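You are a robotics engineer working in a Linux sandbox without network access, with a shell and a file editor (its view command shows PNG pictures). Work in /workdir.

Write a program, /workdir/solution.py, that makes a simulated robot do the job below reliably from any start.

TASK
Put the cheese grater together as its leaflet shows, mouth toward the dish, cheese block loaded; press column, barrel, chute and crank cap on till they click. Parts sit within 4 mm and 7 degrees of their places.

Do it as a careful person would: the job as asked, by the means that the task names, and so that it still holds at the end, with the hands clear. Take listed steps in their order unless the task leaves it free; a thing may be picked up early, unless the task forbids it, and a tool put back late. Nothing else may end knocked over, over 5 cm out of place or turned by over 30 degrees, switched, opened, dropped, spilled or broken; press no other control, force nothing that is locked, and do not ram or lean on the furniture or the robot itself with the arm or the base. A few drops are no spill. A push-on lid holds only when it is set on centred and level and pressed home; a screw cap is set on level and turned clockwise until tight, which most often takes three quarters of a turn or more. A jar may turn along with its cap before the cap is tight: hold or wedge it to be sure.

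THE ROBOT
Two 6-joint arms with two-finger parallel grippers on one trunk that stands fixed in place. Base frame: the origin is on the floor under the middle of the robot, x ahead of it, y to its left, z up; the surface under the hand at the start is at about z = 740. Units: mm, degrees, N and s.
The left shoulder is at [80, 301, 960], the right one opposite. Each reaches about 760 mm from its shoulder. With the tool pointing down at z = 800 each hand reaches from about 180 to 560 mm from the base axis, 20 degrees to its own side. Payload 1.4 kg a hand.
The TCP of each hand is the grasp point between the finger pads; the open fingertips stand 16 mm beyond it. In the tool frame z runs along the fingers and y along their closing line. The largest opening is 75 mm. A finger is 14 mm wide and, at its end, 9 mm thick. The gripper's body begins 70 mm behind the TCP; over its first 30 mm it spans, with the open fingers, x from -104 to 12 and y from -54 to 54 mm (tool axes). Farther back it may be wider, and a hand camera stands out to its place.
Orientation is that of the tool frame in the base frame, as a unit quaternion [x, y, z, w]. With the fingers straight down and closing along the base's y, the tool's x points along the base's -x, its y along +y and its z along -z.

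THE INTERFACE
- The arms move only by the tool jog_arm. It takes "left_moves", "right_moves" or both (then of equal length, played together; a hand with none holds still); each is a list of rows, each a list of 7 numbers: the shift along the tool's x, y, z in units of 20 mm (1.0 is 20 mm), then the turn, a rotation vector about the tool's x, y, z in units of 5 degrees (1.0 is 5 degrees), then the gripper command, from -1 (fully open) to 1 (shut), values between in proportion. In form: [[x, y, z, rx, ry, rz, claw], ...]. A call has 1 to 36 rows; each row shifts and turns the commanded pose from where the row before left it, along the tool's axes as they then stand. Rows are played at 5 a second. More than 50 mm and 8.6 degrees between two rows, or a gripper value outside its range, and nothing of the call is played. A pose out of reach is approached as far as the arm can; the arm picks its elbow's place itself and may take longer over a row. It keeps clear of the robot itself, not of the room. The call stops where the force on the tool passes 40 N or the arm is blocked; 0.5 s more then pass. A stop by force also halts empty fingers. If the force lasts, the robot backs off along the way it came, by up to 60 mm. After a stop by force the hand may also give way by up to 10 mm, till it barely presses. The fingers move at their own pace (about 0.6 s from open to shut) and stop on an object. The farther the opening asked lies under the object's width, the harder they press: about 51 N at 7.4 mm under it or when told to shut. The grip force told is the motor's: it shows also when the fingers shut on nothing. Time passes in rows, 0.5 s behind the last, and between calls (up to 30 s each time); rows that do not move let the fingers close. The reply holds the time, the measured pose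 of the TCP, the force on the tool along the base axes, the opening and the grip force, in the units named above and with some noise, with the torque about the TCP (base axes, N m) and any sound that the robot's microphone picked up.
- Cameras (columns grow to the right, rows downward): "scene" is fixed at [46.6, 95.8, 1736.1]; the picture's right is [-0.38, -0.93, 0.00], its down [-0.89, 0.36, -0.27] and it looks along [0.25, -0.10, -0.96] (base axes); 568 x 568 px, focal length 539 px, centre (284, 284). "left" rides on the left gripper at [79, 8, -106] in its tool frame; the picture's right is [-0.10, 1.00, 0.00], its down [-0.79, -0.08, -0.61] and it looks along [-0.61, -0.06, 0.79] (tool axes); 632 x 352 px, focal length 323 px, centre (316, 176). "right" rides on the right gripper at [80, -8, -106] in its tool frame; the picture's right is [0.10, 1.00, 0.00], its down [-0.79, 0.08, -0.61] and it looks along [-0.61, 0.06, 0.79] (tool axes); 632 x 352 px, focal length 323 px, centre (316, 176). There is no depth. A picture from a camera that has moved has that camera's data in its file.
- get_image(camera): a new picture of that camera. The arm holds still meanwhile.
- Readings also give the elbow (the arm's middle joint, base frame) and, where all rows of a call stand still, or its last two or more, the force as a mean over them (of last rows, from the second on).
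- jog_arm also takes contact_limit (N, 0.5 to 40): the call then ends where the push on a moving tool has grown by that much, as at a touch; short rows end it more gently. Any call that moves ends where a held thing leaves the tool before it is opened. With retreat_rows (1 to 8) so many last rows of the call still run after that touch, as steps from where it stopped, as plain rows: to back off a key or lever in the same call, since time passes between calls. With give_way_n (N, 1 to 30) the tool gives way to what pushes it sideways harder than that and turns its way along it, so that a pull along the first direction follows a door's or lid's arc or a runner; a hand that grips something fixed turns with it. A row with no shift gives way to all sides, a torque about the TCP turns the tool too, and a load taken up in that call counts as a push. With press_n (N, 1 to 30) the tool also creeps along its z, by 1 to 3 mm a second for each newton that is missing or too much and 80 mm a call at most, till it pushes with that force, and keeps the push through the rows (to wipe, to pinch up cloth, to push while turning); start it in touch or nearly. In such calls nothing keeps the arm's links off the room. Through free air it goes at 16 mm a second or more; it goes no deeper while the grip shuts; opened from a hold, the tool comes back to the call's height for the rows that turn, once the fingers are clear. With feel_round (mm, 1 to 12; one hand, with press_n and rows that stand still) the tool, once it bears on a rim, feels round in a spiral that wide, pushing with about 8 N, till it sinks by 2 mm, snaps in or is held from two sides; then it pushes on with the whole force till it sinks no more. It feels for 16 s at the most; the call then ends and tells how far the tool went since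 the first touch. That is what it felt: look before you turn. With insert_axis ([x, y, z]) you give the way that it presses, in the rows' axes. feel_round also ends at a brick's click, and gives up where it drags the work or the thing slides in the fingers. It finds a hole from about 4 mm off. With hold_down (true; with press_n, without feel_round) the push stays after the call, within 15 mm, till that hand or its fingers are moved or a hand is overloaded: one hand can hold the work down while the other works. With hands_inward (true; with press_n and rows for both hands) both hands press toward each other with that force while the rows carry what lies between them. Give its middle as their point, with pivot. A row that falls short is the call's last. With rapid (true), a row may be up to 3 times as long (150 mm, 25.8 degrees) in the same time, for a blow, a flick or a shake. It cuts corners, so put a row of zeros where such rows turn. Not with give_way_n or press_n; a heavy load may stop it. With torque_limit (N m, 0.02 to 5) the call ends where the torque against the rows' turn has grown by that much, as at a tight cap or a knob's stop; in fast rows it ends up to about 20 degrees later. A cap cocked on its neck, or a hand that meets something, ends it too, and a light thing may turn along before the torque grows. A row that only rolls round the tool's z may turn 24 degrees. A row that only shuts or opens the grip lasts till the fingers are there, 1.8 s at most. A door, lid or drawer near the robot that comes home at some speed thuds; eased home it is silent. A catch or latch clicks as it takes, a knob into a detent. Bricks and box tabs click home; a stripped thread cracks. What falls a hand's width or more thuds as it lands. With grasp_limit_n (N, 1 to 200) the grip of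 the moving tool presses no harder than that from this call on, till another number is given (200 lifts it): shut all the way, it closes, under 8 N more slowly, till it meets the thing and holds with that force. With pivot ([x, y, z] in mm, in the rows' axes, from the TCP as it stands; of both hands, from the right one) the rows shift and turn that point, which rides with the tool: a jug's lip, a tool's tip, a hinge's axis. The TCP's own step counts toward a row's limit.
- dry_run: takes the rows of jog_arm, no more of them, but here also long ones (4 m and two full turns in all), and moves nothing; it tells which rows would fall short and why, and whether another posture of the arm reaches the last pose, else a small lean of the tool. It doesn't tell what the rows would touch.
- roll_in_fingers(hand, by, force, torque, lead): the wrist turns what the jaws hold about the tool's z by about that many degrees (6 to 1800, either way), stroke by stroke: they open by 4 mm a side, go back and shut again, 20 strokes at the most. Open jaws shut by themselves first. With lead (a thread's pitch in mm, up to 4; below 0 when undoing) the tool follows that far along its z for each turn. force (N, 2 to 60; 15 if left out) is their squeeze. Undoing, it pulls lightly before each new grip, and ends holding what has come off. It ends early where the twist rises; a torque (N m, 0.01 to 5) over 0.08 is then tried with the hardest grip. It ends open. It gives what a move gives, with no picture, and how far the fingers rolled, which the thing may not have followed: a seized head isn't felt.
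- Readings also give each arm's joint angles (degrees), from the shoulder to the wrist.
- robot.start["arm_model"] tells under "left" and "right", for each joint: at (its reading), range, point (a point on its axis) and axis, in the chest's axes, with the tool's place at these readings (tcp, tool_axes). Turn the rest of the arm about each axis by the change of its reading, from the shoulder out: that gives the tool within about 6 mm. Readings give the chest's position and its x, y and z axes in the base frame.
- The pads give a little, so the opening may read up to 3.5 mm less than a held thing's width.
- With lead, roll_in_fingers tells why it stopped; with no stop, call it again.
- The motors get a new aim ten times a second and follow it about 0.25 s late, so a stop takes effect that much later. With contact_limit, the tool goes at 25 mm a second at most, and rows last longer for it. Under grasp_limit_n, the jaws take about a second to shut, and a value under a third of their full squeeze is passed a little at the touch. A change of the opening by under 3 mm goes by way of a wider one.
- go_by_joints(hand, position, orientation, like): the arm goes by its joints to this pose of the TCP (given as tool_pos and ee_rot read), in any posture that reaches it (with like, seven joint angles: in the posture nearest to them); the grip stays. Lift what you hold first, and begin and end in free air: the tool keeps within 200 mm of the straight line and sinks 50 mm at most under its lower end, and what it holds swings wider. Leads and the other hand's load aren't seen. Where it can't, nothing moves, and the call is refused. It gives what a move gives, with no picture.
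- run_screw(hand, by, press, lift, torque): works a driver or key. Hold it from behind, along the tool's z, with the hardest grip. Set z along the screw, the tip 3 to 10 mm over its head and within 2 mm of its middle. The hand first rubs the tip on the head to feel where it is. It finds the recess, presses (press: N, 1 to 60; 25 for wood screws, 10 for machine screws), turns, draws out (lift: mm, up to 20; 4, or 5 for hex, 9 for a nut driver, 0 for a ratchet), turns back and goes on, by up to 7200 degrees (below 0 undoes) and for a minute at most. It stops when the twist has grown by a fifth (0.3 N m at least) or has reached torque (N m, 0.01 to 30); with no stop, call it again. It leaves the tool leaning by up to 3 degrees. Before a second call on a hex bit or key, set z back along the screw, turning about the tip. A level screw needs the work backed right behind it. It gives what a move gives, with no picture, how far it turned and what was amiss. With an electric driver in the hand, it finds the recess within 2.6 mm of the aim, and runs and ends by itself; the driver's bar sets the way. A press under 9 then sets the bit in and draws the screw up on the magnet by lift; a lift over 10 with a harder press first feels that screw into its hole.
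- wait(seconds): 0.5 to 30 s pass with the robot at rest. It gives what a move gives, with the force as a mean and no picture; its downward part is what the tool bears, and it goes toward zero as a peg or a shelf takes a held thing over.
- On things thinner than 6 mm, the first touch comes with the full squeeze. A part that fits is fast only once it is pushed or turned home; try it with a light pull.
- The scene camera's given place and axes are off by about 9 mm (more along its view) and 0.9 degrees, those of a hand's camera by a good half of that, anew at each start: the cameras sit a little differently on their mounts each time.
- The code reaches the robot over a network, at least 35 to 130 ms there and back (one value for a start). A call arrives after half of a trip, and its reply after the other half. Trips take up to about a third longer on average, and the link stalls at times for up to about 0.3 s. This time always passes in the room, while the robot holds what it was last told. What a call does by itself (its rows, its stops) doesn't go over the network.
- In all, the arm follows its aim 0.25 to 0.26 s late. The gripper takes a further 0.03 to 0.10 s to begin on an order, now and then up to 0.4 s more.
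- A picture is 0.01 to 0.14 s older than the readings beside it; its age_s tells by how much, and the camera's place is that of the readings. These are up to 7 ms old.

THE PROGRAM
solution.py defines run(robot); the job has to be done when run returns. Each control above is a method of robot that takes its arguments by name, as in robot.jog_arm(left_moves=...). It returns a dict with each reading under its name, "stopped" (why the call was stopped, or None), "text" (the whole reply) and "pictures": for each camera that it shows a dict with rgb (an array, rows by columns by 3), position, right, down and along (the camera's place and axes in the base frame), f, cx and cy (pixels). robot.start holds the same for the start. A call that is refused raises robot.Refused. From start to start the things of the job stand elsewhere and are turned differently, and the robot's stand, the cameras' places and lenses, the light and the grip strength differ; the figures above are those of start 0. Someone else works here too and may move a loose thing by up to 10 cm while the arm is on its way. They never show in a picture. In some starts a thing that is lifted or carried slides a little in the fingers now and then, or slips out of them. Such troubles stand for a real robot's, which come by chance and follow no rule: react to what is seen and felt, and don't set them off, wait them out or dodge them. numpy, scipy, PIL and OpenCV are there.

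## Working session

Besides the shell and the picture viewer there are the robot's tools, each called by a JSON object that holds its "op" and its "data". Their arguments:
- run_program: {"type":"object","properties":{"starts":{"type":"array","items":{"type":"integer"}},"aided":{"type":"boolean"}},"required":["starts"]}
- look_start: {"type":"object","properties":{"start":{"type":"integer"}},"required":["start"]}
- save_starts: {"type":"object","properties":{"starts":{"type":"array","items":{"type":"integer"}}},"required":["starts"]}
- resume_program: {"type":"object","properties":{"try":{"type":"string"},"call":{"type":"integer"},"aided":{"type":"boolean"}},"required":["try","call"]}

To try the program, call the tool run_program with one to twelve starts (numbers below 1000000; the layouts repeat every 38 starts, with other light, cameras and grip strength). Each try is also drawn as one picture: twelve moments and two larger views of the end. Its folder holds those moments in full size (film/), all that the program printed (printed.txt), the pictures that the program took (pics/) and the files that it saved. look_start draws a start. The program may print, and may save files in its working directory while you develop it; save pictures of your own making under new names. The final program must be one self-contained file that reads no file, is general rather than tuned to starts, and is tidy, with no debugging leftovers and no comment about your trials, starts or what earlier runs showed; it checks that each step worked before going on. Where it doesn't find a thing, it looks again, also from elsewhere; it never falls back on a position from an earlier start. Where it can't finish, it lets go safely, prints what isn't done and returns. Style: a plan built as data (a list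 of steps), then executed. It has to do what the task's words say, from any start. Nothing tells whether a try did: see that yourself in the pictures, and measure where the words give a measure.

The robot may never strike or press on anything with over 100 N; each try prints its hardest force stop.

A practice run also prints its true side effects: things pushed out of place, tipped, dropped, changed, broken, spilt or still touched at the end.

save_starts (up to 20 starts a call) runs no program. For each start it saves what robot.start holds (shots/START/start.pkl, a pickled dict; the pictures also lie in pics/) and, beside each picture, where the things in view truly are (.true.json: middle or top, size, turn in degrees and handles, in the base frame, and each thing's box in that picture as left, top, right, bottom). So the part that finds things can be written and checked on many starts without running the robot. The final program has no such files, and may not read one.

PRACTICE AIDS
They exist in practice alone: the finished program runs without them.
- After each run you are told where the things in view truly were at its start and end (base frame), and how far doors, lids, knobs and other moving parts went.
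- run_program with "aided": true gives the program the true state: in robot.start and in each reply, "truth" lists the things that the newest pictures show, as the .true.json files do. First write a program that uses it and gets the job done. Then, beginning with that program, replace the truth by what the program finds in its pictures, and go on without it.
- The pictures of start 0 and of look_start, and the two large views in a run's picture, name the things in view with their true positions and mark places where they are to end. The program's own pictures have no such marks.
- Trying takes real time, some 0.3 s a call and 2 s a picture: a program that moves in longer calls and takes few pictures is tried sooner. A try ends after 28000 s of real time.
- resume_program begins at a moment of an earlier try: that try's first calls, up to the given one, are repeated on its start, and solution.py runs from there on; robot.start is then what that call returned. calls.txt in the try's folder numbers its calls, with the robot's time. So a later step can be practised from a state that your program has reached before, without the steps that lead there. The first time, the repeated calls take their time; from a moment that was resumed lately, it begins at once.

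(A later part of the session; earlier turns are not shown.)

```bash
cd /workdir; cat src/c_parts.py src/d_view.py; cat dev/sm.sh dev/pic.py
```

```text
# ---------------------------------------------------------------- the parts
# Each has its origin in the middle of the face that it stands on.

WOOD, RED, YELLOW, PALE, DARK, BLUE = range(6)


def catalogue():
    s = {name: Shape() for name in (*LOOKS, "square")}
    s["square"].SPACING, s["cap"].SPACING = 0.8, 1.3
    s["foot"].prism([(85, 50, 0), (85, 50, 17.1)], bevel=2.7)
    s["foot"].prism([(11, 11, 17.1), (11, 11, 33.7), (9, 9, 35.7)], shift(45), bevel=0.3, stands=True)
    s["foot"].lathe([(35, 17.1), (29.8, 17.1), (29.8, 13.1), (0, 13.1)], shift(-35.5), rims=[1])
    s["dish"].lathe([(0, 0), (25.3, 0), (36, 34), (32.9, 34), (24.8, 4.8), (0, 4.8)], bevel=1.0,
                    bore=[(24.8, 4.8), (33.2, 35)])
    s["column"].prism([(17, 17, 0), (17, 17, 54)], bevel=0.7)
    s["column"].prism([(11, 11, 54), (11, 11, 67), (9, 9, 69)], bevel=0.3, stands=True)
    s["barrel"].lathe([(26.6, -27), (26.6, -32), (29.5, -32), (29.5, 32), (6.4, 32), (6.4, 28)],
                      shift(z=48) @ spin(Y, 90), bore=[(26.6, -33), (26.6, 28)])
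    s["barrel"].prism([(19.8, 16.9, 68), (19.8, 16.9, 86)], shift(4), hole=(16.8, 13.9), rims=[1])
    s["barrel"].prism([(16.7, 16.2, 0), (16.7, 16.2, 28)], shift(4), rims=[0])
    s["drum"].lathe([(21.7, 9), (21.7, 0), (27.2, 0), (27.2, 9.7), (0, 9.7)])
    s["drum"].lathe([(0, 9.7), (25, 9.7), (25, 64.1), (25, 66.5), (22.7, 68.8), (0, 68.8)], bevel=0.3, rims=[2, 3, 4])
    s["drum"].lathe([(0, 68.8), (6, 68.8), (6, 76.3), (0, 76.3)])
    s["drum"].lathe([(0, 76.3), (4, 76.3), (4, 85), (0, 85)], rims=[], smooth=[])
    s["square"].prism([(4, 4, 76.3), (4, 4, 85)], bevel=0.3, stands=True)
    s["drum"].lathe([(0, 85), (3.4, 85), (3.4, 96), (0, 96)], bevel=1.0, rims=[2])
    s["crank"].prism([(11, 11, 0), (11, 11, 9.9)], shift(-25.2), hole=(4.4, 4.4))
    s["crank"].prism([(25.5, 8.1, 0), (25.5, 8.1, 5.8)], shift(9.4), bevel=1.0)
    s["crank"].lathe([(0, 5.8), (5.3, 5.8), (10, 26.5), (8.5, 37.7), (0, 37.7)], shift(26.2), bevel=2.0, rims=[1, 3])
    s["cap"].lathe([(0, 0), (10.2, 0), (10.2, 14.7), (0, 14.7)], bevel=1.3)
    s["chute"].prism([(23.5, 20.4, 0), (23.5, 20.4, 42.8)], hole=(16.9, 13.9))
    s["cheese"].prism([(14.9, 11.9, 0), (14.9, 11.9, 35.9)], bevel=1.3)
    s["pusher"].prism([(15.8, 13.1, 0), (15.8, 13.1, 51.3)], rims=[0])
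    s["pusher"].prism([(21.8, 18.8, 50.3), (21.8, 18.8, 61.6)], bevel=3.2)
    s["hopper"].lathe([(0, 0), (55, 0), (79, 60), (75, 60), (50, 3), (0, 3)], rims=[2, 3], smooth=[], bore=[(50, 3), (75.5, 61)])
    s["hopper"].block(shift(113), (37, 11), (0, 62))
    return {name: shape.done() for name, shape in s.items()}


# For each: the colours that its mark shows, the main one first; its other colours; the mark, a level ring
# (x, y, z, radius); the turn after which it looks the same; the share of its edges that a picture should bear out.
LOOKS = {
    "foot": ((DARK,), (PALE, BLUE), (0, 0, 17, 28), 360, 0.62),
    "hopper": ((PALE, WOOD, DARK, BLUE), (), (0, 0, 60, 40), 1, 0.55),
    "barrel": ((RED,), (DARK,), (0, 0, 55, 22), 360, 0.58),
    "drum": ((PALE,), (WOOD, DARK), (0, 0, 69, 17), 1, 0.5),
    "dish": ((PALE,), (BLUE, DARK), (0, 0, 34, 22), 1, 0.55),
    "pusher": ((RED,), (), (0, 0, 58, 14), 180, 0.6),
    "chute": ((PALE,), (WOOD, DARK), (0, 0, 43, 19), 180, 0.58),
    "column": ((PALE,), (WOOD, DARK), (0, 0, 62, 8), 90, 0.48),
    "cheese": ((YELLOW,), (), (0, 0, 28, 8), 180, 0.67),
    "crank": ((RED,), (PALE, DARK), (26.2, 0, 30, 5), 360, 0.62),
    "cap": ((RED,), (), (0, 0, 12, 6), 1, 0.65),
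}

# The turns (rotation vectors) by which each may come to lie when it is not upright.
TOPPLES = {
    "barrel": [(73, 0, 0), (-73, 0, 0), (109, 0, 0), (-109, 0, 0), (0, 90, 0), (0, -90, 0), (180, 0, 0)],
    "drum": [(0, 92.2, 0)],
    "dish": [(180, 0, 0), (0, 72.5, 0)],
    "pusher": [(83.5, 0, 0), (0, 83.2, 0), (180, 0, 0)],
    "chute": [(90, 0, 0), (0, 90, 0), (180, 0, 0)],
    "column": [(0, 90, 0)],
    "cheese": [(90, 0, 0), (0, 90, 0)],
    "crank": [(87, 5, 0), (-87, 5, 0), (0, -152.7, 0), (0, 87, 0)],
    "cap": [(0, 90, 0), (180, 0, 0)],
}

# Two parts look alike either way up, but for a socket underneath: points just inside its rim, and just outside.
RING = spokes(36)
SQUARE_RING = RING / np.abs(RING).max(1, keepdims=True)
SOCKETS = {"cap": np.array([1.8 * RING, 6 * RING]), "chute": SQUARE_RING * np.array([[[18.6, 15.7, 0]], [[21.6, 18.6, 0]]])}

# A finger's outline in the tool frame, from its inner face outward: along its back, and along the far edge of its pad.
FINGER_BACK = np.array([[6.6, 2.1, 14], [7.25, 2.3, 10], [7.45, 3.2, 4], [7.43, 4.67, -4], [7.34, 6.05, -12],
                        [7.77, 8.59, -20], [7.71, 12.08, -28], [7.75, 15.36, -36], [7.73, 18.73, -44], [8.03, 21.7, -52]])
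FINGER_EDGE = np.array([[-5.19, 0, 14], [-9.94, 0, 10], [-15.22, 0, 4], [-21.02, 0, -4], [-25.93, 0, -12],
                        [-31.13, 0, -20], [-36.29, 0, -28], [-41.76, 0, -36], [-47.76, 0, -44]])
FINGER_TIP = np.array([[5.3, 0.3, 16], [5.3, 1.7, 16]])


def both_fingers(points, gap):
    return [(points + Y * gap / 2) * (1, side, 1) for side in (1, -1)]


def finger_shape(gap):
    shape = Shape()
    for outline in (FINGER_BACK, FINGER_EDGE, FINGER_TIP):
        for points in both_fingers(outline, gap):
            for p, q in zip(points, points[1:]):
                shape.line(p, q, X, -Z, 0.0)
    shape.solid(grid((-9, -8), (0, 1), (-80, -79)))
    return shape.done()
# ---------------------------------------------------------------- pictures

OPPONENT = np.array([[0.33, 0.34, 0.33], [0.7, 0.0, -0.7], [0.6, -1.0, 0.4]], np.float32)


def grown(mask, pixels):
    return cv2.dilate(mask, cv2.getStructuringElement(cv2.MORPH_ELLIPSE, (2 * pixels + 1,) * 2))


class View:
    """One picture, its edge strengths, and what stands between the camera and the scene."""

    def __init__(self, rgb, f, centre):
        self.rgb, self.f, self.centre = np.ascontiguousarray(rgb), f, np.asarray(centre, float)
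        self.size = np.array(rgb.shape[1::-1])
        smooth = cv2.GaussianBlur(self.rgb.astype(np.float32), (0, 0), 0.7)
        colour = smooth @ OPPONENT.T
        dx, dy = (cv2.Scharr(colour, cv2.CV_32F, *order) / 32 for order in ((1, 0), (0, 1)))
        light = cv2.GaussianBlur(smooth.max(2), (0, 0), 3) + 40
        self.tensor = np.dstack([(dx * dx).sum(2), (dx * dy).sum(2), (dy * dy).sum(2)]) / light[..., None] ** 2
        self.blocked = np.pad(np.zeros(self.size[::-1] - 2, np.uint8), 1, constant_values=1)
        self.logs = np.log(smooth + 8)
        self.colours, self.screens = self.sort_colours(self.logs), []

    @staticmethod
    def sort_colours(logs):
        """Each pixel's colour, judged against the table's wood."""
        tints = np.dstack([logs[..., 0] - logs[..., 1], logs[..., 1] - logs[..., 2], logs[..., 1]])
        wood, some = np.array([0.25, 0.30, 4.9]), tints[::4, ::4].reshape(-1, 3)
        for width in (0.13, 0.09):
            alike = some[np.all(np.abs(some - wood) < (width, width, 0.8), 1)]
            if len(alike) > 400:
                wood = np.median(alike, 0)
        red, yellow, light = np.moveaxis(tints - wood, -1, 0)
        warmth = red + yellow
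        tests = [red - 0.6 * yellow > 0.27, yellow > 0.22, warmth < -0.64,
                 (light < -0.9) | (light < -0.42) & (warmth < -0.22), warmth < -0.16]
        return np.select(tests, [RED, YELLOW, BLUE, DARK, PALE], WOOD).astype(np.uint8)

    def shrunk(self, times):
        def shrink(image):
            return cv2.resize(image, None, fx=1 / times, fy=1 / times, interpolation=cv2.INTER_AREA)
        small = View(shrink(self.rgb), self.f / times, (self.centre + 0.5) / times - 0.5)
        small.blocked = shrink(self.blocked * 255)
        return small

    def silhouette(self, placed):
        mask = np.zeros_like(self.blocked)
        for shape, seen_at in placed:
            for corners, _ in shape.solids:
                points = apply(seen_at, corners)
                pixels = np.rint(self.project(points[points[:, 2] > 10])).astype(np.int32)
                if len(pixels) > 2:
                    cv2.fillConvexPoly(mask, cv2.convexHull(pixels), 1)
        return mask

    @staticmethod
    def at(image, pixels):
        u, v = (np.clip(pixels[..., k] + 0.5, 0, image.shape[1 - k] - 1).astype(np.intp) for k in (0, 1))
        return image[v, u]

    def block_fingers(self, tool_at, gap):
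        """Leaves out the hand's own fingers and body."""
        outline = np.vstack([[[12, 26, -70], [9, 23, -60]], FINGER_BACK[::-1], FINGER_TIP[::-1], FINGER_EDGE, [[-95, 0, -70]]])
        plate = np.array([[12, 66, -70], [-104, 66, -70], [-104, -66, -70], [12, -66, -70]])
        for points in (*both_fingers(outline, gap), plate):
            cv2.fillPoly(self.blocked, [np.rint(self.project(apply(tool_at, points))).astype(np.int32)], 1)
        self.blocked = grown(self.blocked, 4)

    def project(self, points):
        scale = self.f / np.maximum(points[..., 2], 1.0)
        return np.stack([points[..., 0] * scale + self.centre[0], points[..., 1] * scale + self.centre[1]], -1)

    def ray(self, pixels):
        flat = (np.asarray(pixels, float) - self.centre) / self.f
        return np.concatenate([flat, np.ones(flat.shape[:-1] + (1,))], -1)

    def free(self, pixels):
        return self.at(self.blocked, pixels) == 0

    def edginess(self, points, sighting):
        """How many of a sighting's edges lie on edges of the picture, for each set of places of its points."""
        pixels = self.project(points)
        strength = self.strength(pixels, sighting.normals) ** 2
        return (strength / (strength + 0.03 ** 2) * self.free(pixels)) @ np.where(sighting.outline, 1.0, 0.5)

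    def strength(self, pixels, normals):
        """How sharply the colour changes along the normals, less the change across them."""
        at = pixels.astype(np.float32)
        g = cv2.remap(self.tensor, at[..., 0], at[..., 1], cv2.INTER_LINEAR)
        nx, ny = normals[..., 0], normals[..., 1]
        along = g[..., 0] * nx * nx + 2 * g[..., 1] * nx * ny + g[..., 2] * ny * ny
        return np.sqrt(np.maximum(along - 2.5 * (g[..., 0] + g[..., 2] - along), 0))


class Screen:
    """The balls of the other arm, in a camera's frame: they hide what lies behind them."""

    def __init__(self, balls):
        balls = balls[(balls[:, 3] > 0) & (balls[:, 2] > 0.5 * balls[:, 3] + 15)]
        self.centres, self.radii = balls[:, :3], 1.15 * balls[:, 3]
        self.solids = [(c + r * unit(np.cross(c, spokes(10))), None) for c, r in zip(self.centres, self.radii)]

    def hides(self, _eye, points):
        along = unit(points) @ self.centres.T
        return np.any((along < norm(points, axis=1)[:, None]) & (np.sum(self.centres ** 2, 1) - along ** 2 < self.radii ** 2), 1)


class Sighting:
    """The edges of one shape in one picture, each with the picture's edges that lie near it."""

    def __init__(self, view, shape, seen_at, others=(), reach=6, most=400, whole=False):
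        self.view = view
        eye = inv(seen_at)[:3, 3]
        points, tangents, outward, facing, outline = shape.edges(eye)
        there = apply(seen_at, points)
        pixels = view.project(there)
        along = view.project(there + tangents @ seen_at[:3, :3].T) - pixels
        index = np.flatnonzero(facing & (there[:, 2] > 20) & (norm(along, axis=1) * there[:, 2] > 0.3 * view.f))
        index = index[~shape.hides(eye, points[index] + outward[index])]
        possible = max(len(index), 1)
        index = index[whole | view.free(pixels[index])]
        for other, other_at in others:
            back = inv(other_at)
            index = index[~other.hides(back[:3, 3], apply(back, there[index] + outward[index] @ seen_at[:3, :3].T))]
        self.share = len(index) / possible
        index = index[::len(index) // most + 1]
        self.points, self.outline = points[index], outline[index]
        self.origins = pixels[index]
        self.normals = unit(along[index]) @ np.array([[0, 1], [-1, 0]])
        self.offsets = self.peaks = np.zeros((len(index), 1))
        if len(index) and reach:
            self.search(reach)

    def search(self, reach):
        steps = np.arange(-reach - 1, reach + 1.01, 0.75)
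        pixels = self.origins[:, None] + steps[:, None] * self.normals[:, None]
        s = self.view.strength(pixels, self.normals[:, None])
        low, mid, high = s[:, :-2], s[:, 1:-1], s[:, 2:]
        peak = (mid > low) & (mid >= high) & self.view.free(pixels[:, 1:-1])
        self.offsets = steps[1:-1] + 0.375 * np.clip((high - low) / np.maximum(2 * mid - low - high, 1e-9), -1, 1)
        self.peaks = peak * mid ** 2 / (mid ** 2 + 0.022 ** 2)

    def misses(self, seen_at):
        there = apply(seen_at, self.points)
        return there, self.offsets - np.sum((self.view.project(there) - self.origins) * self.normals, 1)[:, None]

    def equations(self, seen_at, blur):
        """Per edge point: the rate of its picture place by a step of the shape, its miss, and its weight."""
        there, miss = self.misses(seen_at)
        likely = self.peaks * np.exp(-0.5 * (miss / blur) ** 2)
        total = likely.sum(1)
        weight = np.where(self.outline, 1.0, 0.6) * total / (total + 0.25)
        flat = there[:, :2] / there[:, 2:]
        push = np.c_[self.normals, -np.sum(self.normals * flat, 1)] * self.view.f / there[:, 2:] @ seen_at[:3, :3]
        return np.c_[push, np.radians(np.cross(self.points, push))], (likely * miss).sum(1) / (total + 1e-9), weight

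    def support(self, seen_at):
        """The share of the visible edges that the picture bears out."""
        if not len(self.points):
            return 0.0
        hit = (self.peaks * np.exp(-0.5 * (self.misses(seen_at)[1] / 1.1) ** 2)).max(1)
        return np.average(hit, weights=np.where(self.outline, 1.0, 0.4))


class Match:
    """A shape's pose in a picture, fitted to the edges from a first guess."""

    STAGES = ((6, 2.5), (4, 1.3), (3, 0.8))

    def __init__(self, view, shape, expected, doubt, guess, others):
        self.seen_at, prior = guess, inv(doubt)
        for reach, blur in self.STAGES:
            self.sighting = Sighting(view, shape, self.seen_at, others, reach)
            for _ in range(4):
                rates, miss, weight = self.sighting.equations(self.seen_at, blur)
                weighted = rates.T * weight / (3 * blur ** 2)
                self.information, self.pull = weighted @ rates, weighted @ miss
                off = to_step(inv(expected) @ self.seen_at)
                step = np.linalg.solve(prior + self.information, self.pull - prior @ off)
                self.seen_at = self.seen_at @ from_step(step)
                self.pull = self.pull - self.information @ step
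        self.count = len(self.sighting.points)
        self.support = self.sighting.support(self.seen_at)
        self.surprise = off @ prior @ off
        self.merit = self.count * (self.support - 0.3) - self.surprise

    def evidence(self):
        """Information and pull, less what the shape's own small errors leave open."""
        ray = inv(self.seen_at)[:3, 3]
        errors = block_diag(0.12 ** 2 * np.eye(3) + 0.004 ** 2 * np.outer(ray, ray), 0.15 ** 2 * np.eye(3))
        damping = inv(np.eye(6) + self.information @ errors)
        return damping @ self.information, damping @ self.pull


def guesses(view, shape, expected, doubt, others, count=3):
    """The poses that the edges favour, on a grid along the directions of most doubt, each with its merit."""
    sighting = Sighting(view, shape, expected, others, reach=0, most=90)
    if len(sighting.points) < 10:
        return []
    root = np.linalg.cholesky(doubt)
    _, spreads, axes = np.linalg.svd(sighting.equations(expected, 1.0)[0] @ root / np.sqrt(len(sighting.points)), False)
    spacing = max(1.5, (np.prod(6 * spreads[:4] + 1) / 6000) ** (1 / 3))
    ranges = [np.arange(-(3 * s // spacing), 3 * s // spacing + 1) * spacing / s for s in spreads[:4] + 1e-9]
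    sigmas = grid(*ranges)
    sigmas = sigmas[norm(sigmas, axis=1) < 3.5]
    poses = expected @ from_step(sigmas @ axes[:4] @ root.T)
    merits = view.edginess(apply(poses, sighting.points), sighting) - 0.5 * np.sum(sigmas ** 2, 1)
    found = []
    while len(found) < count and merits.max() > -np.inf:
        best = merits.argmax()
        found.append((merits[best], poses[best]))
        merits[norm((sigmas - sigmas[best]) * spreads[:4], axis=1) < 4] = -np.inf
    return found


def best_match(view, shape, expected, doubt, others):
    found = guesses(view, shape, expected, doubt, others)
    matches = [Match(view, shape, expected, doubt, guess, others) for merit, guess in found if merit >= 0.8 * found[0][0]]
    return max(matches, key=lambda match: match.merit, default=None)


def colours_fit(view, part, seen_at, others, shades=()):
    """The shares of the part's colours and these shades inside its outline, and of its main colour and of wood round it."""
    inside = view.silhouette([(part.shape, seen_at)])
    free = (view.blocked == 0) & (view.silhouette(others) == 0)
    within = view.colours[free & (grown(1 - inside, 2) == 0)]
    around = view.colours[free & (grown(inside, 6) > grown(inside, 2))]
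    if min(len(within), len(around)) < 20:
        return 1.0, 0.0, 1.0
    return np.isin(within, part.colours + part.shades + shades).mean(), np.mean(around == part.colours[0]), np.mean(around == WOOD)


def on_level(view, camera, pixels, height):
    """Where the rays through these pixels meet a level plane."""
    rays = view.ray(pixels) @ camera[:3, :3].T
    return camera[:3, 3] + rays * (height - camera[2, 3]) / np.minimum(rays[:, 2:], -1e-3)


def candidates(view, camera, part, rest, others, allowed):
    """Poses on the table, best first, where the part's mark has its colour and its edges are borne out."""
    *mark, radius = part.mark if rest is HERE else np.multiply(part.mark, (1, 1, 0.6, 0.5))
    mark, seen = apply(rest, mark), inv(camera)
    scale = view.f / max(camera[2, 3] - TABLE, 140)
    times = int(np.clip(np.rint(part.shape.radius * scale / 36), 1, 3))
    small = view.shrunk(times)
    coloured = np.isin(view.colours, part.colours) & (view.silhouette(others) == 0) & (view.blocked == 0)
    pixels = grid(*(np.arange(0, size, 1.5 * times) for size in view.size))
    pixels = pixels[view.at(cv2.blur(coloured.astype(np.float32), (int(3 * radius * scale) + 3,) * 2), pixels) > 0.12]
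    spots = on_level(view, camera, pixels, TABLE + mark[2])
    ring = apply(spin(Z, np.arange(0, 360, 30)), X)
    spots = spots[allowed(spots) & (norm(spots - camera[:3, 3], axis=1) < 750)]
    spots = spots[view.at(coloured, view.project(apply(seen, spots[:, None] + radius * ring))).mean(1) > 0.55]
    around = view.project(apply(seen, spots[:, None] - Z * mark[2] + (part.shape.radius + 6) * ring))
    spots = spots[(view.at(view.colours, around) == WOOD).mean(1) > 0.35]
    found = []
    while len(spots):
        near = norm(spots - spots[0], axis=1) < 50 * times
        group, spots, tries = spots[near], spots[~near], []
        middle = group.mean(0)
        for yaw in np.arange(0, part.period if rest is HERE else 360, 7.5):
            there = pose(middle) @ spin(Z, yaw) @ pose(-mark) @ rest
            sighting = Sighting(small, part.shape, seen @ there, reach=0, most=60, whole=True)
            places = apply(seen @ there, sighting.points) + ((group - middle) @ seen[:3, :3].T)[:, None]
            merits = small.edginess(places, sighting) / (len(sighting.points) + 1)
            tries.append((merits.max(), pose(group[merits.argmax()] - middle) @ there))
        found += sorted(tries, key=lambda entry: -entry[0])[:4]
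    return [there for merit, there in sorted(found, key=lambda entry: -entry[0])[:7] if merit > 0.35]
#!/bin/bash
# sm.sh RUNDIR [pattern]: compact, de-duplicated summary
grep "${2:-SETBACK\|CHOOSE\|SEATED\|STAND\|MOVED\|PRESS [m]\|CRASH}" runs/$1/log.txt | sed 's/truth@.*z \[[0-9., ]*\]//; s/<run_path>.Setback://; s/\.0\([], ]\)/\1/g; s/ tilt 0//; s/  */ /g; s/ [0-9]*s\]/]/' | cut -c1-${W:-150} | awk '{k=$0; sub(/^\[[0-9]*\]/,"",k); if(!s[k]++) print}'
import sys,glob,json,os; sys.path.insert(0,'/workdir')
from solution import *
import solution
def pic(run,call):
    calls=[int(l.split()[0]) for l in open(f'/workdir/runs/{run}/calls.txt') if 'get_image' in l]
    files=sorted([f for f in glob.glob(f'/workdir/runs/{run}/pics/*.png') if not os.path.basename(f).startswith('000')],key=lambda f:int(os.path.basename(f).split('_')[0]))
    f=files[calls.index(call)]; j=json.load(open(f[:-4]+'.json'))
    v=View(cv2.imread(f)[:,:,::-1],j['f'],(j['cx']-.5,j['cy']-.5))
    return v,pose(j['position'],Rotation.from_matrix(np.c_[j['right'],j['down'],j['along']]).as_matrix()),f
def ck(run,call):
    import base64
    return solution.RESTORE(None,base64.b64encode(open(f'/workdir/runs/{run}/ck_{call:04d}.bin','rb').read()))
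```

```bash
cd /workdir; cat src/f_scene.py; sed -n 95,200p src/e_belief.py
```

```text
# ---------------------------------------------------------------- the scene

ROLLS = np.arange(-45, 45, 2.0)


class Scene:
    """Keeps track of the parts in the pictures of the hands' cameras."""

    def __init__(self):
        self.belief = Belief()
        shapes = catalogue()
        self.parts = {name: Part(self.belief, name, shapes[name]) for name in LOOKS}
        self.square = shapes["square"]

    def known(self):
        return [part for part in self.parts.values() if part.known()]

    def study(self, view, camera, seek=()):
        """Brings the belief up to date with one picture; gives the matches of the parts that it shows."""
        def others(part, riders=()):
            seen = inv(camera.world())
            return [(other.shape, seen @ other.world()) for other in self.known() if other not in (part, *riders)] + view.screens

        def extent(part):
            return len(Sighting(view, part.shape, inv(camera.world()) @ part.world(), reach=0).points)

        matches = {}
        for part in filter(Part.known, sorted(filter(extent, self.known()), key=extent, reverse=True)):
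            match = best_match(view, part.shape, *self.belief.doubt(camera, part), others(part))
            if match is None or match.count < (12 if part.bearer else 20):
                continue
            coloured = colours_fit(view, part, match.seen_at, others(part), (DARK,))[0] > 0.6
            DOUBT(part, match, colours_fit(view, part, match.seen_at, others(part), (DARK,))[0])  # dev
            if match.support > part.support + (-0.1 if coloured else 0.15) and match.surprise < 30:
                self.belief.learn(camera, part, match.seen_at, *match.evidence())
                part.sightings, part.misses, matches[part.name] = part.sightings + 1, 0, match
            elif match.sighting.share > 0.6 or part.bearer and match.count > 100 and match.support < 0.42:
                part.misses += 1
                gone = part.name != "hopper" and (part.misses > 1 or match.support < 0.3)
                if part.bearer is None and (gone or part.sightings < 2):
                    part.lose()
                elif isinstance(part.bearer, Part) and part.misses < 5:
                    self.belief.forget(part.slot, spread(1, 1, 1, 1.5, 1.5, 1), 1.0)
        for part in self.parts.values():
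            if part.local is None or part.name in seek:
                to_beat = matches[part.name].support + 0.04 if part.name in matches else 0
                riders = [other for other in self.parts.values() if other is not part and other.on(part) is not None]
                match = self.find(view, camera, part, riders, others(part, riders), to_beat)
                if match:
                    matches[part.name] = match
            if part.name in matches and part.may_be_over():
                self.check_end(view, part, inv(camera.world()) @ part.world(), others(part))
        return matches

    @staticmethod
    def check_end(view, part, seen_at, others):
        """Turns a part over in the belief if the end that the camera sees has a socket and should not, or the other way."""
        under = seen_at[:3, 2] @ seen_at[:3, 3] > 0
        end_at = seen_at if under else seen_at @ part.over
        pixels = view.project(apply(end_at, SOCKETS[part.name]))
        shown = (view.free(pixels) & (view.at(view.silhouette(others), pixels) == 0)).all(0)
        if shown.mean() > 0.7 and end_at[:3, 2] @ end_at[:3, 3] > 0.0025 * np.sum(end_at[:3, 3] ** 2):
            contrast = np.percentile(np.abs(np.subtract(*view.at(view.logs[..., 0], pixels[:, shown]))), 85)
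            LOG("end", None, part.name, round(float(contrast), 2), bool(under))  # dev
            if contrast < 0.1 if under else contrast > 0.2:
                part.turn_over()

    def square_scores(self, view, camera):
        """How well a picture bears out the edges of the drum's square, at each of ROLLS."""
        seen = inv(camera.world())
        others = [(part.shape, seen @ part.world()) for part in self.known()]
        nudges = np.c_[grid((-0.4, 0, 0.4), (-0.4, 0, 0.4)), np.zeros(9)]
        scores = np.zeros(len(ROLLS))
        for k, seen_at in enumerate(seen @ self.parts["drum"].world() @ spin(Z, ROLLS)):
            sighting = Sighting(view, self.square, seen_at, others, reach=0)
            if len(sighting.points) < 15:
                return 0 * scores
            strength = view.strength(view.project(apply(seen_at, sighting.points) + nudges[:, None]), sighting.normals)
            scores[k] = (strength / (strength + 0.04)).mean(1).max()
        return scores - np.median(scores)

    def find(self, view, camera, part, riders, others, to_beat):
        """Searches the whole picture for a part that is on the table, with the parts that it bears."""
        def allowed(spots):
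            return np.abs(spots[:, 1] + 228) < 108 if part.name == "hopper" else spots[:, 1] > -300

        trial, best = Part(self.belief, part.name, part.shape), None
        if riders:
            trial.shape = Shape.joined([(each.shape, each.on(part)) for each in (part, *riders)])
            trial.colours, trial.support = (DARK, PALE, BLUE, RED), 0.55
        for there in (there for rest in part.rests for there in candidates(view, camera.world(), trial, rest, others, allowed)):
            trial.lay(there, 5, 6)
            expected, doubt = self.belief.doubt(camera, trial)
            match = Match(view, trial.shape, expected, doubt, expected, others)
            own, alike, wood = colours_fit(view, trial, match.seen_at, others)
            sound = match.sighting.share > 0.65 and match.support > trial.support and own > 0.7 and alike < 0.35 and wood > 0.3
            DEBUG(part.name, there, match, own, alike, wood, sound)  # dev
            if sound and (best is None or match.support > best[0].support):
                best = match, there
        self.belief.dismiss(trial)
        if best and best[0].support > to_beat:
            match, there = best
            reverse, was = there[:3, 2] @ part.lay_at[:3, 2] < -0.3, part.local
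            part.lay(there, 10, 10)
            self.belief.learn(camera, part, match.seen_at, *match.evidence())
            if reverse and part.may_be_over():
                part.turn_over()
            if was is not None:
                part.roll(part.period * np.rint(yaw_of(inv(part.local) @ was) / part.period))
            part.sightings, part.misses = 1, 0
            return match
        """Gives up its pose; from now on it may be found lying, if it has toppled."""
        if self.known():
            self.last_place = self.world()[:2, 3]
        self.bearer = self.local = None
        if toppled:
            self.rests = [HERE] + [self.shape.resting(pose(rotation=turning(turn))) for turn in TOPPLES.get(self.name, [])]

    def reframe(self, change):
        """Gives it another frame, in which it looks much the same."""
        self.local, into = self.local @ change, adjoint(inv(change))
        self.belief.cov[self.slot] = into @ self.belief.cov[self.slot]
        self.belief.cov[:, self.slot] = self.belief.cov[:, self.slot] @ into.T

    def roll(self, degrees):
        self.reframe(spin(Z, degrees))

    def may_be_over(self):
        return self.name in SOCKETS and self.bearer is None and len(self.rests) > 1

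    def turn_over(self):
        self.reframe(self.over)
        self.lay_at = self.lay_at @ self.over

    def known(self):
        return self.local is not None and (not isinstance(self.bearer, Part) or self.bearer.known())

    def on(self, base):
        """Its pose on a part that bears it, or on itself; None if that one does not."""
        if self is base:
            return HERE
        below = self.bearer.on(base) if isinstance(self.bearer, Part) else None
        return None if below is None else below @ self.local

    def lay(self, there, distance, angle):
        """Puts it on the table, with doubt about its place and its turn."""
        into = adjoint(pose(rotation=there[:3, :3].T))
        tilt, self.lay_at = 0.1 if abs(there[2, 2]) > 0.99 else 2.0, there
        self.put(None, there, into @ spread(distance, distance, 0.5 * tilt + 0.05, tilt, tilt, angle) @ into.T)


class Linkage:
    """Where a TCP truly is: the joints' readings, with the arm's stand, zeros, sag and play put right."""

    STAND, ZEROS, SAG, PLAY = (slice(k, k + 6) for k in (0, 6, 12, 18))
    USUAL = np.r_[0, 0, -1, 0, -0.65, 0, np.zeros(6), 0, 0.045, 0.03, 0.37, 0.22, 0, np.zeros(6)]
    SPREADS = np.array([[10, 5, 3, 0.4, 0.6, 0.3], [0.6, 0.7, 0.7, 2.5, 2, 2.2],
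                        [0.01, 0.05, 0.05, 0.22, 0.22, 0.01], [0.1, 0.1, 0.1, 0.2, 0.2, 0.2]]).ravel()
    LINK_WEIGHTS = ((1, (0, 0, 132), 14.4), (2, (-30, 0, 122), 9.6), (3, (0, 0, 37), 4.6), (5, (0, 0, 56), 9.8))

    def __init__(self, belief, side):
        self.belief, self.side = belief, side
        self.errors, self.q, self.load = self.USUAL.copy(), np.zeros(6), np.zeros(6)
        self.slot = belief.enrol(self, self.SPREADS)
        self.nudge(0)

    def nudge(self, step):
        self.errors += step
        self.stand = pose(shoulder(self.side)) @ from_step(self.errors[self.STAND]) @ pose(-shoulder(self.side))
        self.frames = self.frames_at(self.q)

    def moved_to(self, q):
        kept = np.exp(-np.abs(q - self.q).max() / 8)
        self.errors[self.PLAY] *= kept
        doubt = spread(*self.SPREADS[self.PLAY]) * (1 - kept ** 2)
        self.belief.forget(slice(self.slot.stop - 6, self.slot.stop), doubt, kept)
        self.q, self.load = q, self.load_at(q)
        self.nudge(0)

    def load_at(self, q):
        """The torque of the arm's own weight about each joint, N m."""
        frames = np.array(linkage(self.side, q))
        axes = np.einsum("kij,kj->ki", frames[:6, :3, :3], joint_axes(self.side))
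        torques = np.zeros(6)
        for link, middle, weight in self.LINK_WEIGHTS:
            levers = apply(frames[link], middle) - frames[:link + 1, :3, 3]
            torques[:link + 1] += np.sum(np.cross(Z, levers) * axes[:link + 1], 1) * weight / 1000
        return torques

    def bend(self, load):
        return self.errors[self.ZEROS] + self.errors[self.SAG] * load + self.errors[self.PLAY]

    def frames_at(self, q):
        return [self.stand @ frame for frame in linkage(self.side, q + self.bend(self.load))]

    def joints_at(self, T):
        """About what the joints read when the TCP truly is at T."""
        return joints_for(self.side, inv(self.stand) @ T) - self.bend(self.load)

    def reading_at(self, T):
        """What the TCP reads when it truly is at T."""
        q = self.joints_at(T)
        return linkage(self.side, q + self.bend(self.load) - self.bend(self.load_at(q)))[-1]

    def world(self):
        return self.frames[-1]

    def rates(self):
        into = inv(self.world())
        joints = np.array([adjoint(into @ frame)[:, 3:] @ axis for frame, axis in zip(self.frames, joint_axes(self.side))]).T
        rates = np.zeros((6, len(self.belief.cov)))
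        rates[:, self.slot] = np.c_[adjoint(into @ pose(shoulder(self.side))), joints, joints * self.load, joints]
        return rates
```

```bash
cd /workdir; cat src/j_cell.py; cat dev/devlog.py | head -150
```

```text
# ---------------------------------------------------------------- looking and travelling

SURVEY = (("right", 350, -200), ("right", 520, -130), ("right", 560, 50), ("right", 330, 40),
          ("left", 330, 330), ("left", 520, 330), ("left", 600, 200), ("left", 430, 150), ("left", 290, 170))
FRINGE = (("left", 260, 370), ("left", 250, 110), ("right", 250, -30), ("right", 260, -200))
REST = np.array([0.0, -25, 102, 78, 90, 0])


class Cell(Driver):
    """The robot, with what it knows of its surroundings."""

    def __init__(self, robot):
        self.scene, self.room, self.rng = Scene(), Room(), np.random.default_rng(0)
        self.parts, self.belief, self.span = self.scene.parts, self.scene.belief, None
        super().__init__(robot, self.belief)

    def space(self, without=(), hand=None):
        """What is to be kept clear of: the room, the parts that are not in a hand, and the arm beside this one."""
        placed = [(part.shape, part.world()) for part in self.scene.known() if part not in without and part.bearer not in self.hands]
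        if self.span is None:
            placed.append((CLUTTER, HERE))
        return Space(self.room, placed, self.other(hand).balls() if hand else None, [part.shape for part in self.loose()])

    def route(self, hand, goal, margin=18):
        space, extra = self.space(hand=hand), hand.load_balls()
        return find_route(lambda q: space.clearance(arm_balls(hand.frames_at(q), extra)), hand.q, goal, self.rng, margin)

    def travel(self, hand, goal):
        """Goes through free air to these joint angles."""
        if leeway(goal) < -8:
            raise Setback(f"the {hand.name} hand does not reach there")
        for margin in (18, 11, 5):
            if route := self.route(hand, goal, margin):
                return self.follow(hand, route)
        raise Setback(f"no way was found for the {hand.name} arm")

    def go(self, hand, target):
        self.travel(hand, joints_for(hand.side, hand.reading_at(target)))

    def park(self, hand):
        if np.abs(hand.q - REST).max() > 5:
            self.travel(hand, REST)

    def look(self, hand, seek=()):
        view = self.picture(hand)
        view.block_fingers(inv(hand.camera.local), hand.gap)
        view.screens = [(Screen(carried(inv(hand.camera.world()), self.other(hand).balls())), HERE)]
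        matches = self.scene.study(view, hand.camera, seek)
        self.room.study(view, hand.camera.world(), [(part.shape, inv(hand.camera.world()) @ part.world()) for part in self.scene.known()])
        self.view = view
        if "hopper" in matches:
            self.room.mill = self.parts["hopper"].world()[1, 3] - 85
        LOG("look", self, hand, view, matches)  # dev
        return matches

    def find_fingers(self, hand):
        """Finds how the camera sits on the hand."""
        for gap in (0, 30, OPEN):
            self.set_gap(hand, gap)
            match = best_match(self.picture(hand), finger_shape(hand.gap), *self.belief.doubt(hand.camera, hand), [])
            LOG("fingers", self, hand, match)  # dev
            if match and match.support > 0.45:
                self.belief.learn(hand.camera, hand, match.seen_at, *match.evidence())

    def viewpoint(self, hand, point, distance, whim, side):
        """The joint angles from which the camera best sees a point from this side, in the upper half of its picture."""
        heading = np.degrees(np.arctan2(*(point - shoulder(hand.side))[1::-1]))
        yaw, tilt, lean = grid(np.arange(-90, 91, 15), np.arange(-20, 61, 10), (-25, 0, 25)).T
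        eye = apply(hand.camera.local, distance * unit((0, -0.22, 1)))
        tools = pose(point) @ spin(Z, heading) @ spin(X, lean) @ spin(Y, -tilt) @ spin(Z, yaw) @ DOWN @ pose(-eye)
        joints = hand.joints_at(tools)
        space, askew = self.space(hand=hand), np.abs(tilt + 5) + np.abs(lean)
        if side is not None:
            lines = unit((tools @ hand.camera.local)[:, :3, 3] - point)
            sight = np.r_[point, 0] + np.c_[lines, 0 * yaw][:, None] * np.linspace(60, distance, 8)[:, None]
            askew = 0.2 * askew + 90 * norm(lines - unit(side), axis=1) - 3 * np.minimum(space.clearance(sight), 10)
        costs = askew + 0.3 * np.abs(yaw) + whim * self.rng.normal(size=len(yaw))
        usable = np.flatnonzero(leeway(joints) > 6)
        if len(usable):
            balls = arm_balls(hand.frames_at(joints[usable]), hand.load_balls())
            usable = usable[space.clearance(balls) > 15]
        return joints[usable[costs[usable].argmin()]] if len(usable) else None

    def look_at(self, hand, point, distance, whim=0, seek=(), side=None):
        for farther in (0, 40, 80, 140):
            joints = self.viewpoint(hand, np.array(point, float), distance + farther, whim, side)
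            if joints is not None and (route := self.route(hand, joints)):
                self.follow(hand, route)
                return self.look(hand, seek)
        return {}

    def look_across(self, hand, point):
        """Looks at a point near one hand with the other hand's camera, across the first one's line of sight."""
        other = self.other(hand)
        across = unit(np.cross(point - hand.camera.world()[:3, 3], Z))
        across *= np.sign(across @ (shoulder(other.side) - shoulder(hand.side) - 200 * X))
        self.set_gap(other, OPEN)
        return self.look_at(other, point, 220, side=across + 0.5 * Z)

    def sweep(self, done, whim, seek=()):
        """Looks over the table, hand by hand, till `done` says that it is enough."""
        for name, x, y in SURVEY + FRINGE * (whim > 0):
            if done():
                return
            hand = self.hands[name == "right"]
            self.park(self.other(hand))
            self.look_at(hand, np.r_[(x, y) + whim * self.rng.normal(size=2), TABLE], 370 - whim, whim, seek)

    def find_borders(self):
        """Looks again for the mill, the leaflet and the wall, if they have not been seen."""
        borders = ((1, 430, -240, lambda: self.parts["hopper"].sightings > 1), (1, 660, 20, lambda: self.room.seen(PALE)),
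                   (0, 660, 180, lambda: self.room.seen(PALE)), (0, 450, 420, lambda: self.room.seen(BLUE)))
        for index, x, y, seen in borders * 3:
            if not seen():
                self.park(self.hands[1 - index])
                self.look_at(self.hands[index], np.r_[(x, y) + 20 * self.rng.normal(size=2), TABLE], 380, 15)

    def loose(self):
        return [part for part in self.scene.known() if part.bearer is None and part.name not in ("foot", "hopper")]

    def missing(self):
        return [part for part in self.parts.values()
                if part.name != "hopper" and (part.local is None or part.bearer is None and part.sightings < 2)]

    def parts_found(self):
        return self.span is not None and not self.missing()

    def find_parts(self):
        """Looks till every part has been seen twice: first where it last was, then all over the table."""
        if self.span is None:
            for hand in self.hands:
                self.find_fingers(hand)
            self.sweep(lambda: False, 0)
            self.find_borders()
        for whim in (0, 20, 40):
            for part in self.missing() * 3:
                place = part.world()[:2, 3] if part.known() else part.last_place
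                if part in self.missing() and place is not None:
                    hand = self.hands[int(place[1] < 60)]
                    self.park(self.other(hand))
                    self.look_at(hand, np.r_[place, TABLE], 320, 25)
            self.sweep(lambda: not self.missing(), whim + 10)
            for part in self.missing():
                if part.local is None and (whim or part.last_place is not None):
                    part.lose(toppled=True)
        if self.missing():
            raise Setback("not found: " + ", ".join(part.name for part in self.missing()))
        if self.span is None:
            places = [part.world()[:2, 3] for part in self.loose()]
            self.span = np.min(places, 0), np.max(places, 0)


CLUTTER = Shape()
CLUTTER.prism([(300, 500, 0), (300, 500, 105)], standing(500, 0, 0))
CLUTTER.done()
# dev-only logging
import pickle, time, io, base64, traceback, zlib, re
np.set_printoptions(precision=1, suppress=True, linewidth=250)
_NAMES={'grater foot':'foot','cheese dish':'dish','grater column':'column','grater barrel':'barrel','grater drum':'drum','grater crank':'crank','crank cap':'cap','feed chute':'chute','cheese block':'cheese','cheese pusher':'pusher'}
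_S=dict(calls=0,truth={},f=None,t=0,n=0)
def P(*a):
    if _S['f'] is None: _S['f']=open('log.txt','w')
    print(f"[{_S['calls']} {_S['t']:.0f}s]",*a,file=_S['f'],flush=True)
def DEBUG(*a): pass
def DOUBT(p,m,own):
    if not (m.support>p.support+(-0.1 if own>.6 else .15) and m.surprise<30) and (m.sighting.share>.4): _S.setdefault('doubt',[]).append(f'{p.name}(s{m.support:.2f} n{m.count} u{m.surprise:.0f} c{own:.2f} v{m.sighting.share:.2f})')
class Counting:
    def __init__(s,r): s.r=r; s.start=r.start; s.Refused=r.Refused
    def __getattr__(s,n):
        def f(**k):
            _S['calls']+=1
            out=getattr(s.r,n)(**k); _S['t']=out.get('time_s',_S['t'])
            tr=out.get('truth')
            if tr and n=='get_image':
                for t in (tr['things'] if isinstance(tr,dict) else tr):
                    if t['name'] in _NAMES: _S['truth'][_NAMES[t['name']]]=(_S['calls'],t)
            return out
        return f
def _fmt(T): return f"{T[:3,3]} yaw {yaw_of(T):.0f} tilt {np.degrees(np.arccos(np.clip(T[2,2],-1,1))):.0f}"
def _tr(n):
    if n not in _S['truth']: return ''
    c,t=_S['truth'][n]; return f"truth@{c} {t['centre']} yaw {t['yaw']} tilt {t['tilt']} z {t['foot_top_z']}"
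def LOG(kind,c,*a):
    if kind=='jog':
        rows,opt,r=a
        for h in c.hands:
            if h.held: _S.setdefault('was',{}).pop(h.held.name,None)
        for k,v in rows.items():
            h=c.hands[k.startswith('right')]; v=np.array(v); W=h.world()
            P(' jog',h.name[0],len(v),'sum',(v[:,:6].sum(0)*c.ROW),'at',W[:3,3],'F',h.force,'gap',h.gap,opt or '',r['stopped'] or '')
        t=[l for l in r['text'].splitlines() if l and not re.match(r'(left|right|time|chest|truth)',l)]
        if t: P('   text:',' | '.join(t)[:400])
    elif kind=='look':
        h,view,m=a; seen=inv(h.camera.world())
        P('LOOK',h.name[0],' '.join(f'{n}:{x.support:.2f}/{x.count}/{x.surprise:.0f}' for n,x in m.items()),'| miss',[p.name for p in c.parts.values() if p.misses and p.known()],'lost',[p.name for p in c.parts.values() if not p.known()],*_S.pop('doubt',[]))
        for n,(k,t) in _S['truth'].items():
            p=c.parts[n]; was=_S.setdefault('was',{}).get(n)
            if p.bearer is not None and not (was and was[2] is p.bearer): _S['was'].pop(n,None); was=None
            if p.bearer in c.hands: continue
            if was and (norm(np.subtract(was[1],t['centre']))>6 or n=='foot' and abs(was[3]-t['yaw'])>3): P('MOVED',n,was[0],was[1],was[3],'->',k,t['centre'],t['yaw'],'tilt',t['tilt'])
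            if k==_S['calls'] or was: _S['was'][n]=(k,t['centre'],p.bearer,t['yaw'])
        if h.held: P('   held',to_step(h.held.local))
        im=cv2.resize(view.rgb[:,:,::-1],None,fx=2,fy=2,interpolation=cv2.INTER_CUBIC); kn=c.scene.known()
        for p in kn:
            at=seen@p.world(); s=Sighting(view,p.shape,at,[(o.shape,seen@o.world()) for o in kn if o is not p],reach=3)
            if not len(s.points): continue
            for q,w in zip(view.project(apply(at,s.points))*2+.5,s.equations(at,1.0)[2]):
                cv2.circle(im,(int(q[0]*16),int(q[1]*16)),14,((0,255,0) if p.name in m else (0,255,255)) if w>.3 else (255,0,255),-1,cv2.LINE_AA,4)
        cv2.imwrite(f"look_{_S['calls']:04d}.jpg",im,[cv2.IMWRITE_JPEG_QUALITY,85])
    elif kind=='fingers':
        h,m=a; P('fingers',h.name,m and round(m.support,2),h.camera.local[:3,3])
    elif kind=='choose':
        p,taking,ending,stops,scores=a
        P('CHOOSE',p.name,_fmt(p.world()),_tr(p.name),f'take {taking.max():.0f} end {ending.max():.0f} direct {np.minimum(taking,ending.max(0)).max():.0f} stops {len(stops)} score {scores.max():.0f}')
    elif kind=='press':
        j,n=a; P('PRESS',n,j.part.name,f'left {j.track().left():.1f}',to_step(inv(j.base.world()@j.at)@j.part.world()),'F',j.hand.force,'clicks',c.clicks,c.pops)
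    elif kind=='slide':
        t,=a; P('  slide',t.hand.name[0],f'short {t.short():.1f} left {t.left():.1f} push {t.push:.1f} res {-t.hand.force@t.way:.1f} side',t.miss()-t.way*t.short(),'F',t.hand.force,'lag',t.hand.lag)
    elif kind=='feel':
        t,w,d=a; P('  feel',f'short {t.short():.1f} left {t.left():.1f} res {-t.hand.force@t.way:.1f} drag {d:.1f} want',w,'at',w-t.aside(),'F',t.hand.force,f'{apart(t.end,t.hand.world())[1]:.1f}')
    elif kind=='step':
        h,t,p=a; P('  step',h.name[0],'miss',apply(t,p)-apply(h.world(),p),f'{apart(t,h.world())[1]:.1f}','lag',h.lag)
    elif kind=='seated':
        p,at=a; P('SEATED',p.name,p in c.seated,p in c.snapped,to_step(inv(at)@p.local) if p.bearer else 'OFF',_tr(p.name),'|',_tr(p.bearer.name) if p.bearer else '')
    elif kind=='stand': P('STAND',_fmt(a[0]),'->',_fmt(a[1]),[p.name for p in a[2]],_tr('foot'))
    elif kind=='SETBACK': P('SETBACK',' < '.join(re.findall(r', in (\w+)',a[0])[::-1]),'::',a[0].strip().splitlines()[-1][-150:])
    elif kind=='rolled': P('ROLLED',_fmt(a[0].world()),'x',a[0].world()[:3,0]*57.3,_tr('drum'))
    else: P(kind,*a)
class _Pk(pickle.Pickler):
    def persistent_id(s,o):
        if isinstance(o,type) and globals().get(o.__name__) is o and o.__module__==Shape.__module__: return ('class',o.__name__)
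        if isinstance(o,(Counting,View,Grasps,Move)): return ('none',)
        if isinstance(o,Shape): return ('none',)
    def reducer_override(s,o):
        if type(o).__module__==Shape.__module__ and not isinstance(o,type): return (object.__new__,(type(o),),o.__dict__)
        return NotImplemented
class _Un(pickle.Unpickler):
    def persistent_load(s,i): return globals()[i[1]] if i[0]=='class' else None
def CHECKPOINT(c,tag):
    b=io.BytesIO(); _Pk(b).dump((c,_S['calls'])); open(f"ck_{_S['calls']:04d}.bin",'wb').write(zlib.compress(b.getvalue())); P('STEP',tag,*(['ROOM',round(c.room.wall),round(c.room.leaflet),round(c.room.mill),[len(b) for b in c.room.borders.values()]] if 'dish' in tag or 'end'==tag else []),f'clicks {c.clicks}-{c.pops}/{len(c.snapped)}')
def RESTORE(robot,blob):
    c,_S['calls']=_Un(io.BytesIO(zlib.decompress(base64.b64decode(blob)))).load(); c.robot=robot; sh=catalogue()
    for n,p in c.parts.items(): p.shape=sh[n]; p.rests[0]=HERE; p.over=shift(z=2*p.shape.middle[2])@spin(X,180); p.colours,p.shades,p.mark,p.period,p.support=LOOKS[n]; p.lay_at=getattr(p,"lay_at",HERE)
    PATCH(c,robot); c.scene.square=sh['square']; c.grasps={n:Grasps(n,c.parts.get(n,c.parts["drum"]).shape) for n in GRIPS}
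    return c
def PATCH(c,robot): c.waiting=[]; c.pops_before=getattr(c,"pops_before",None) or {p:0 for p in c.parts.values()}
```

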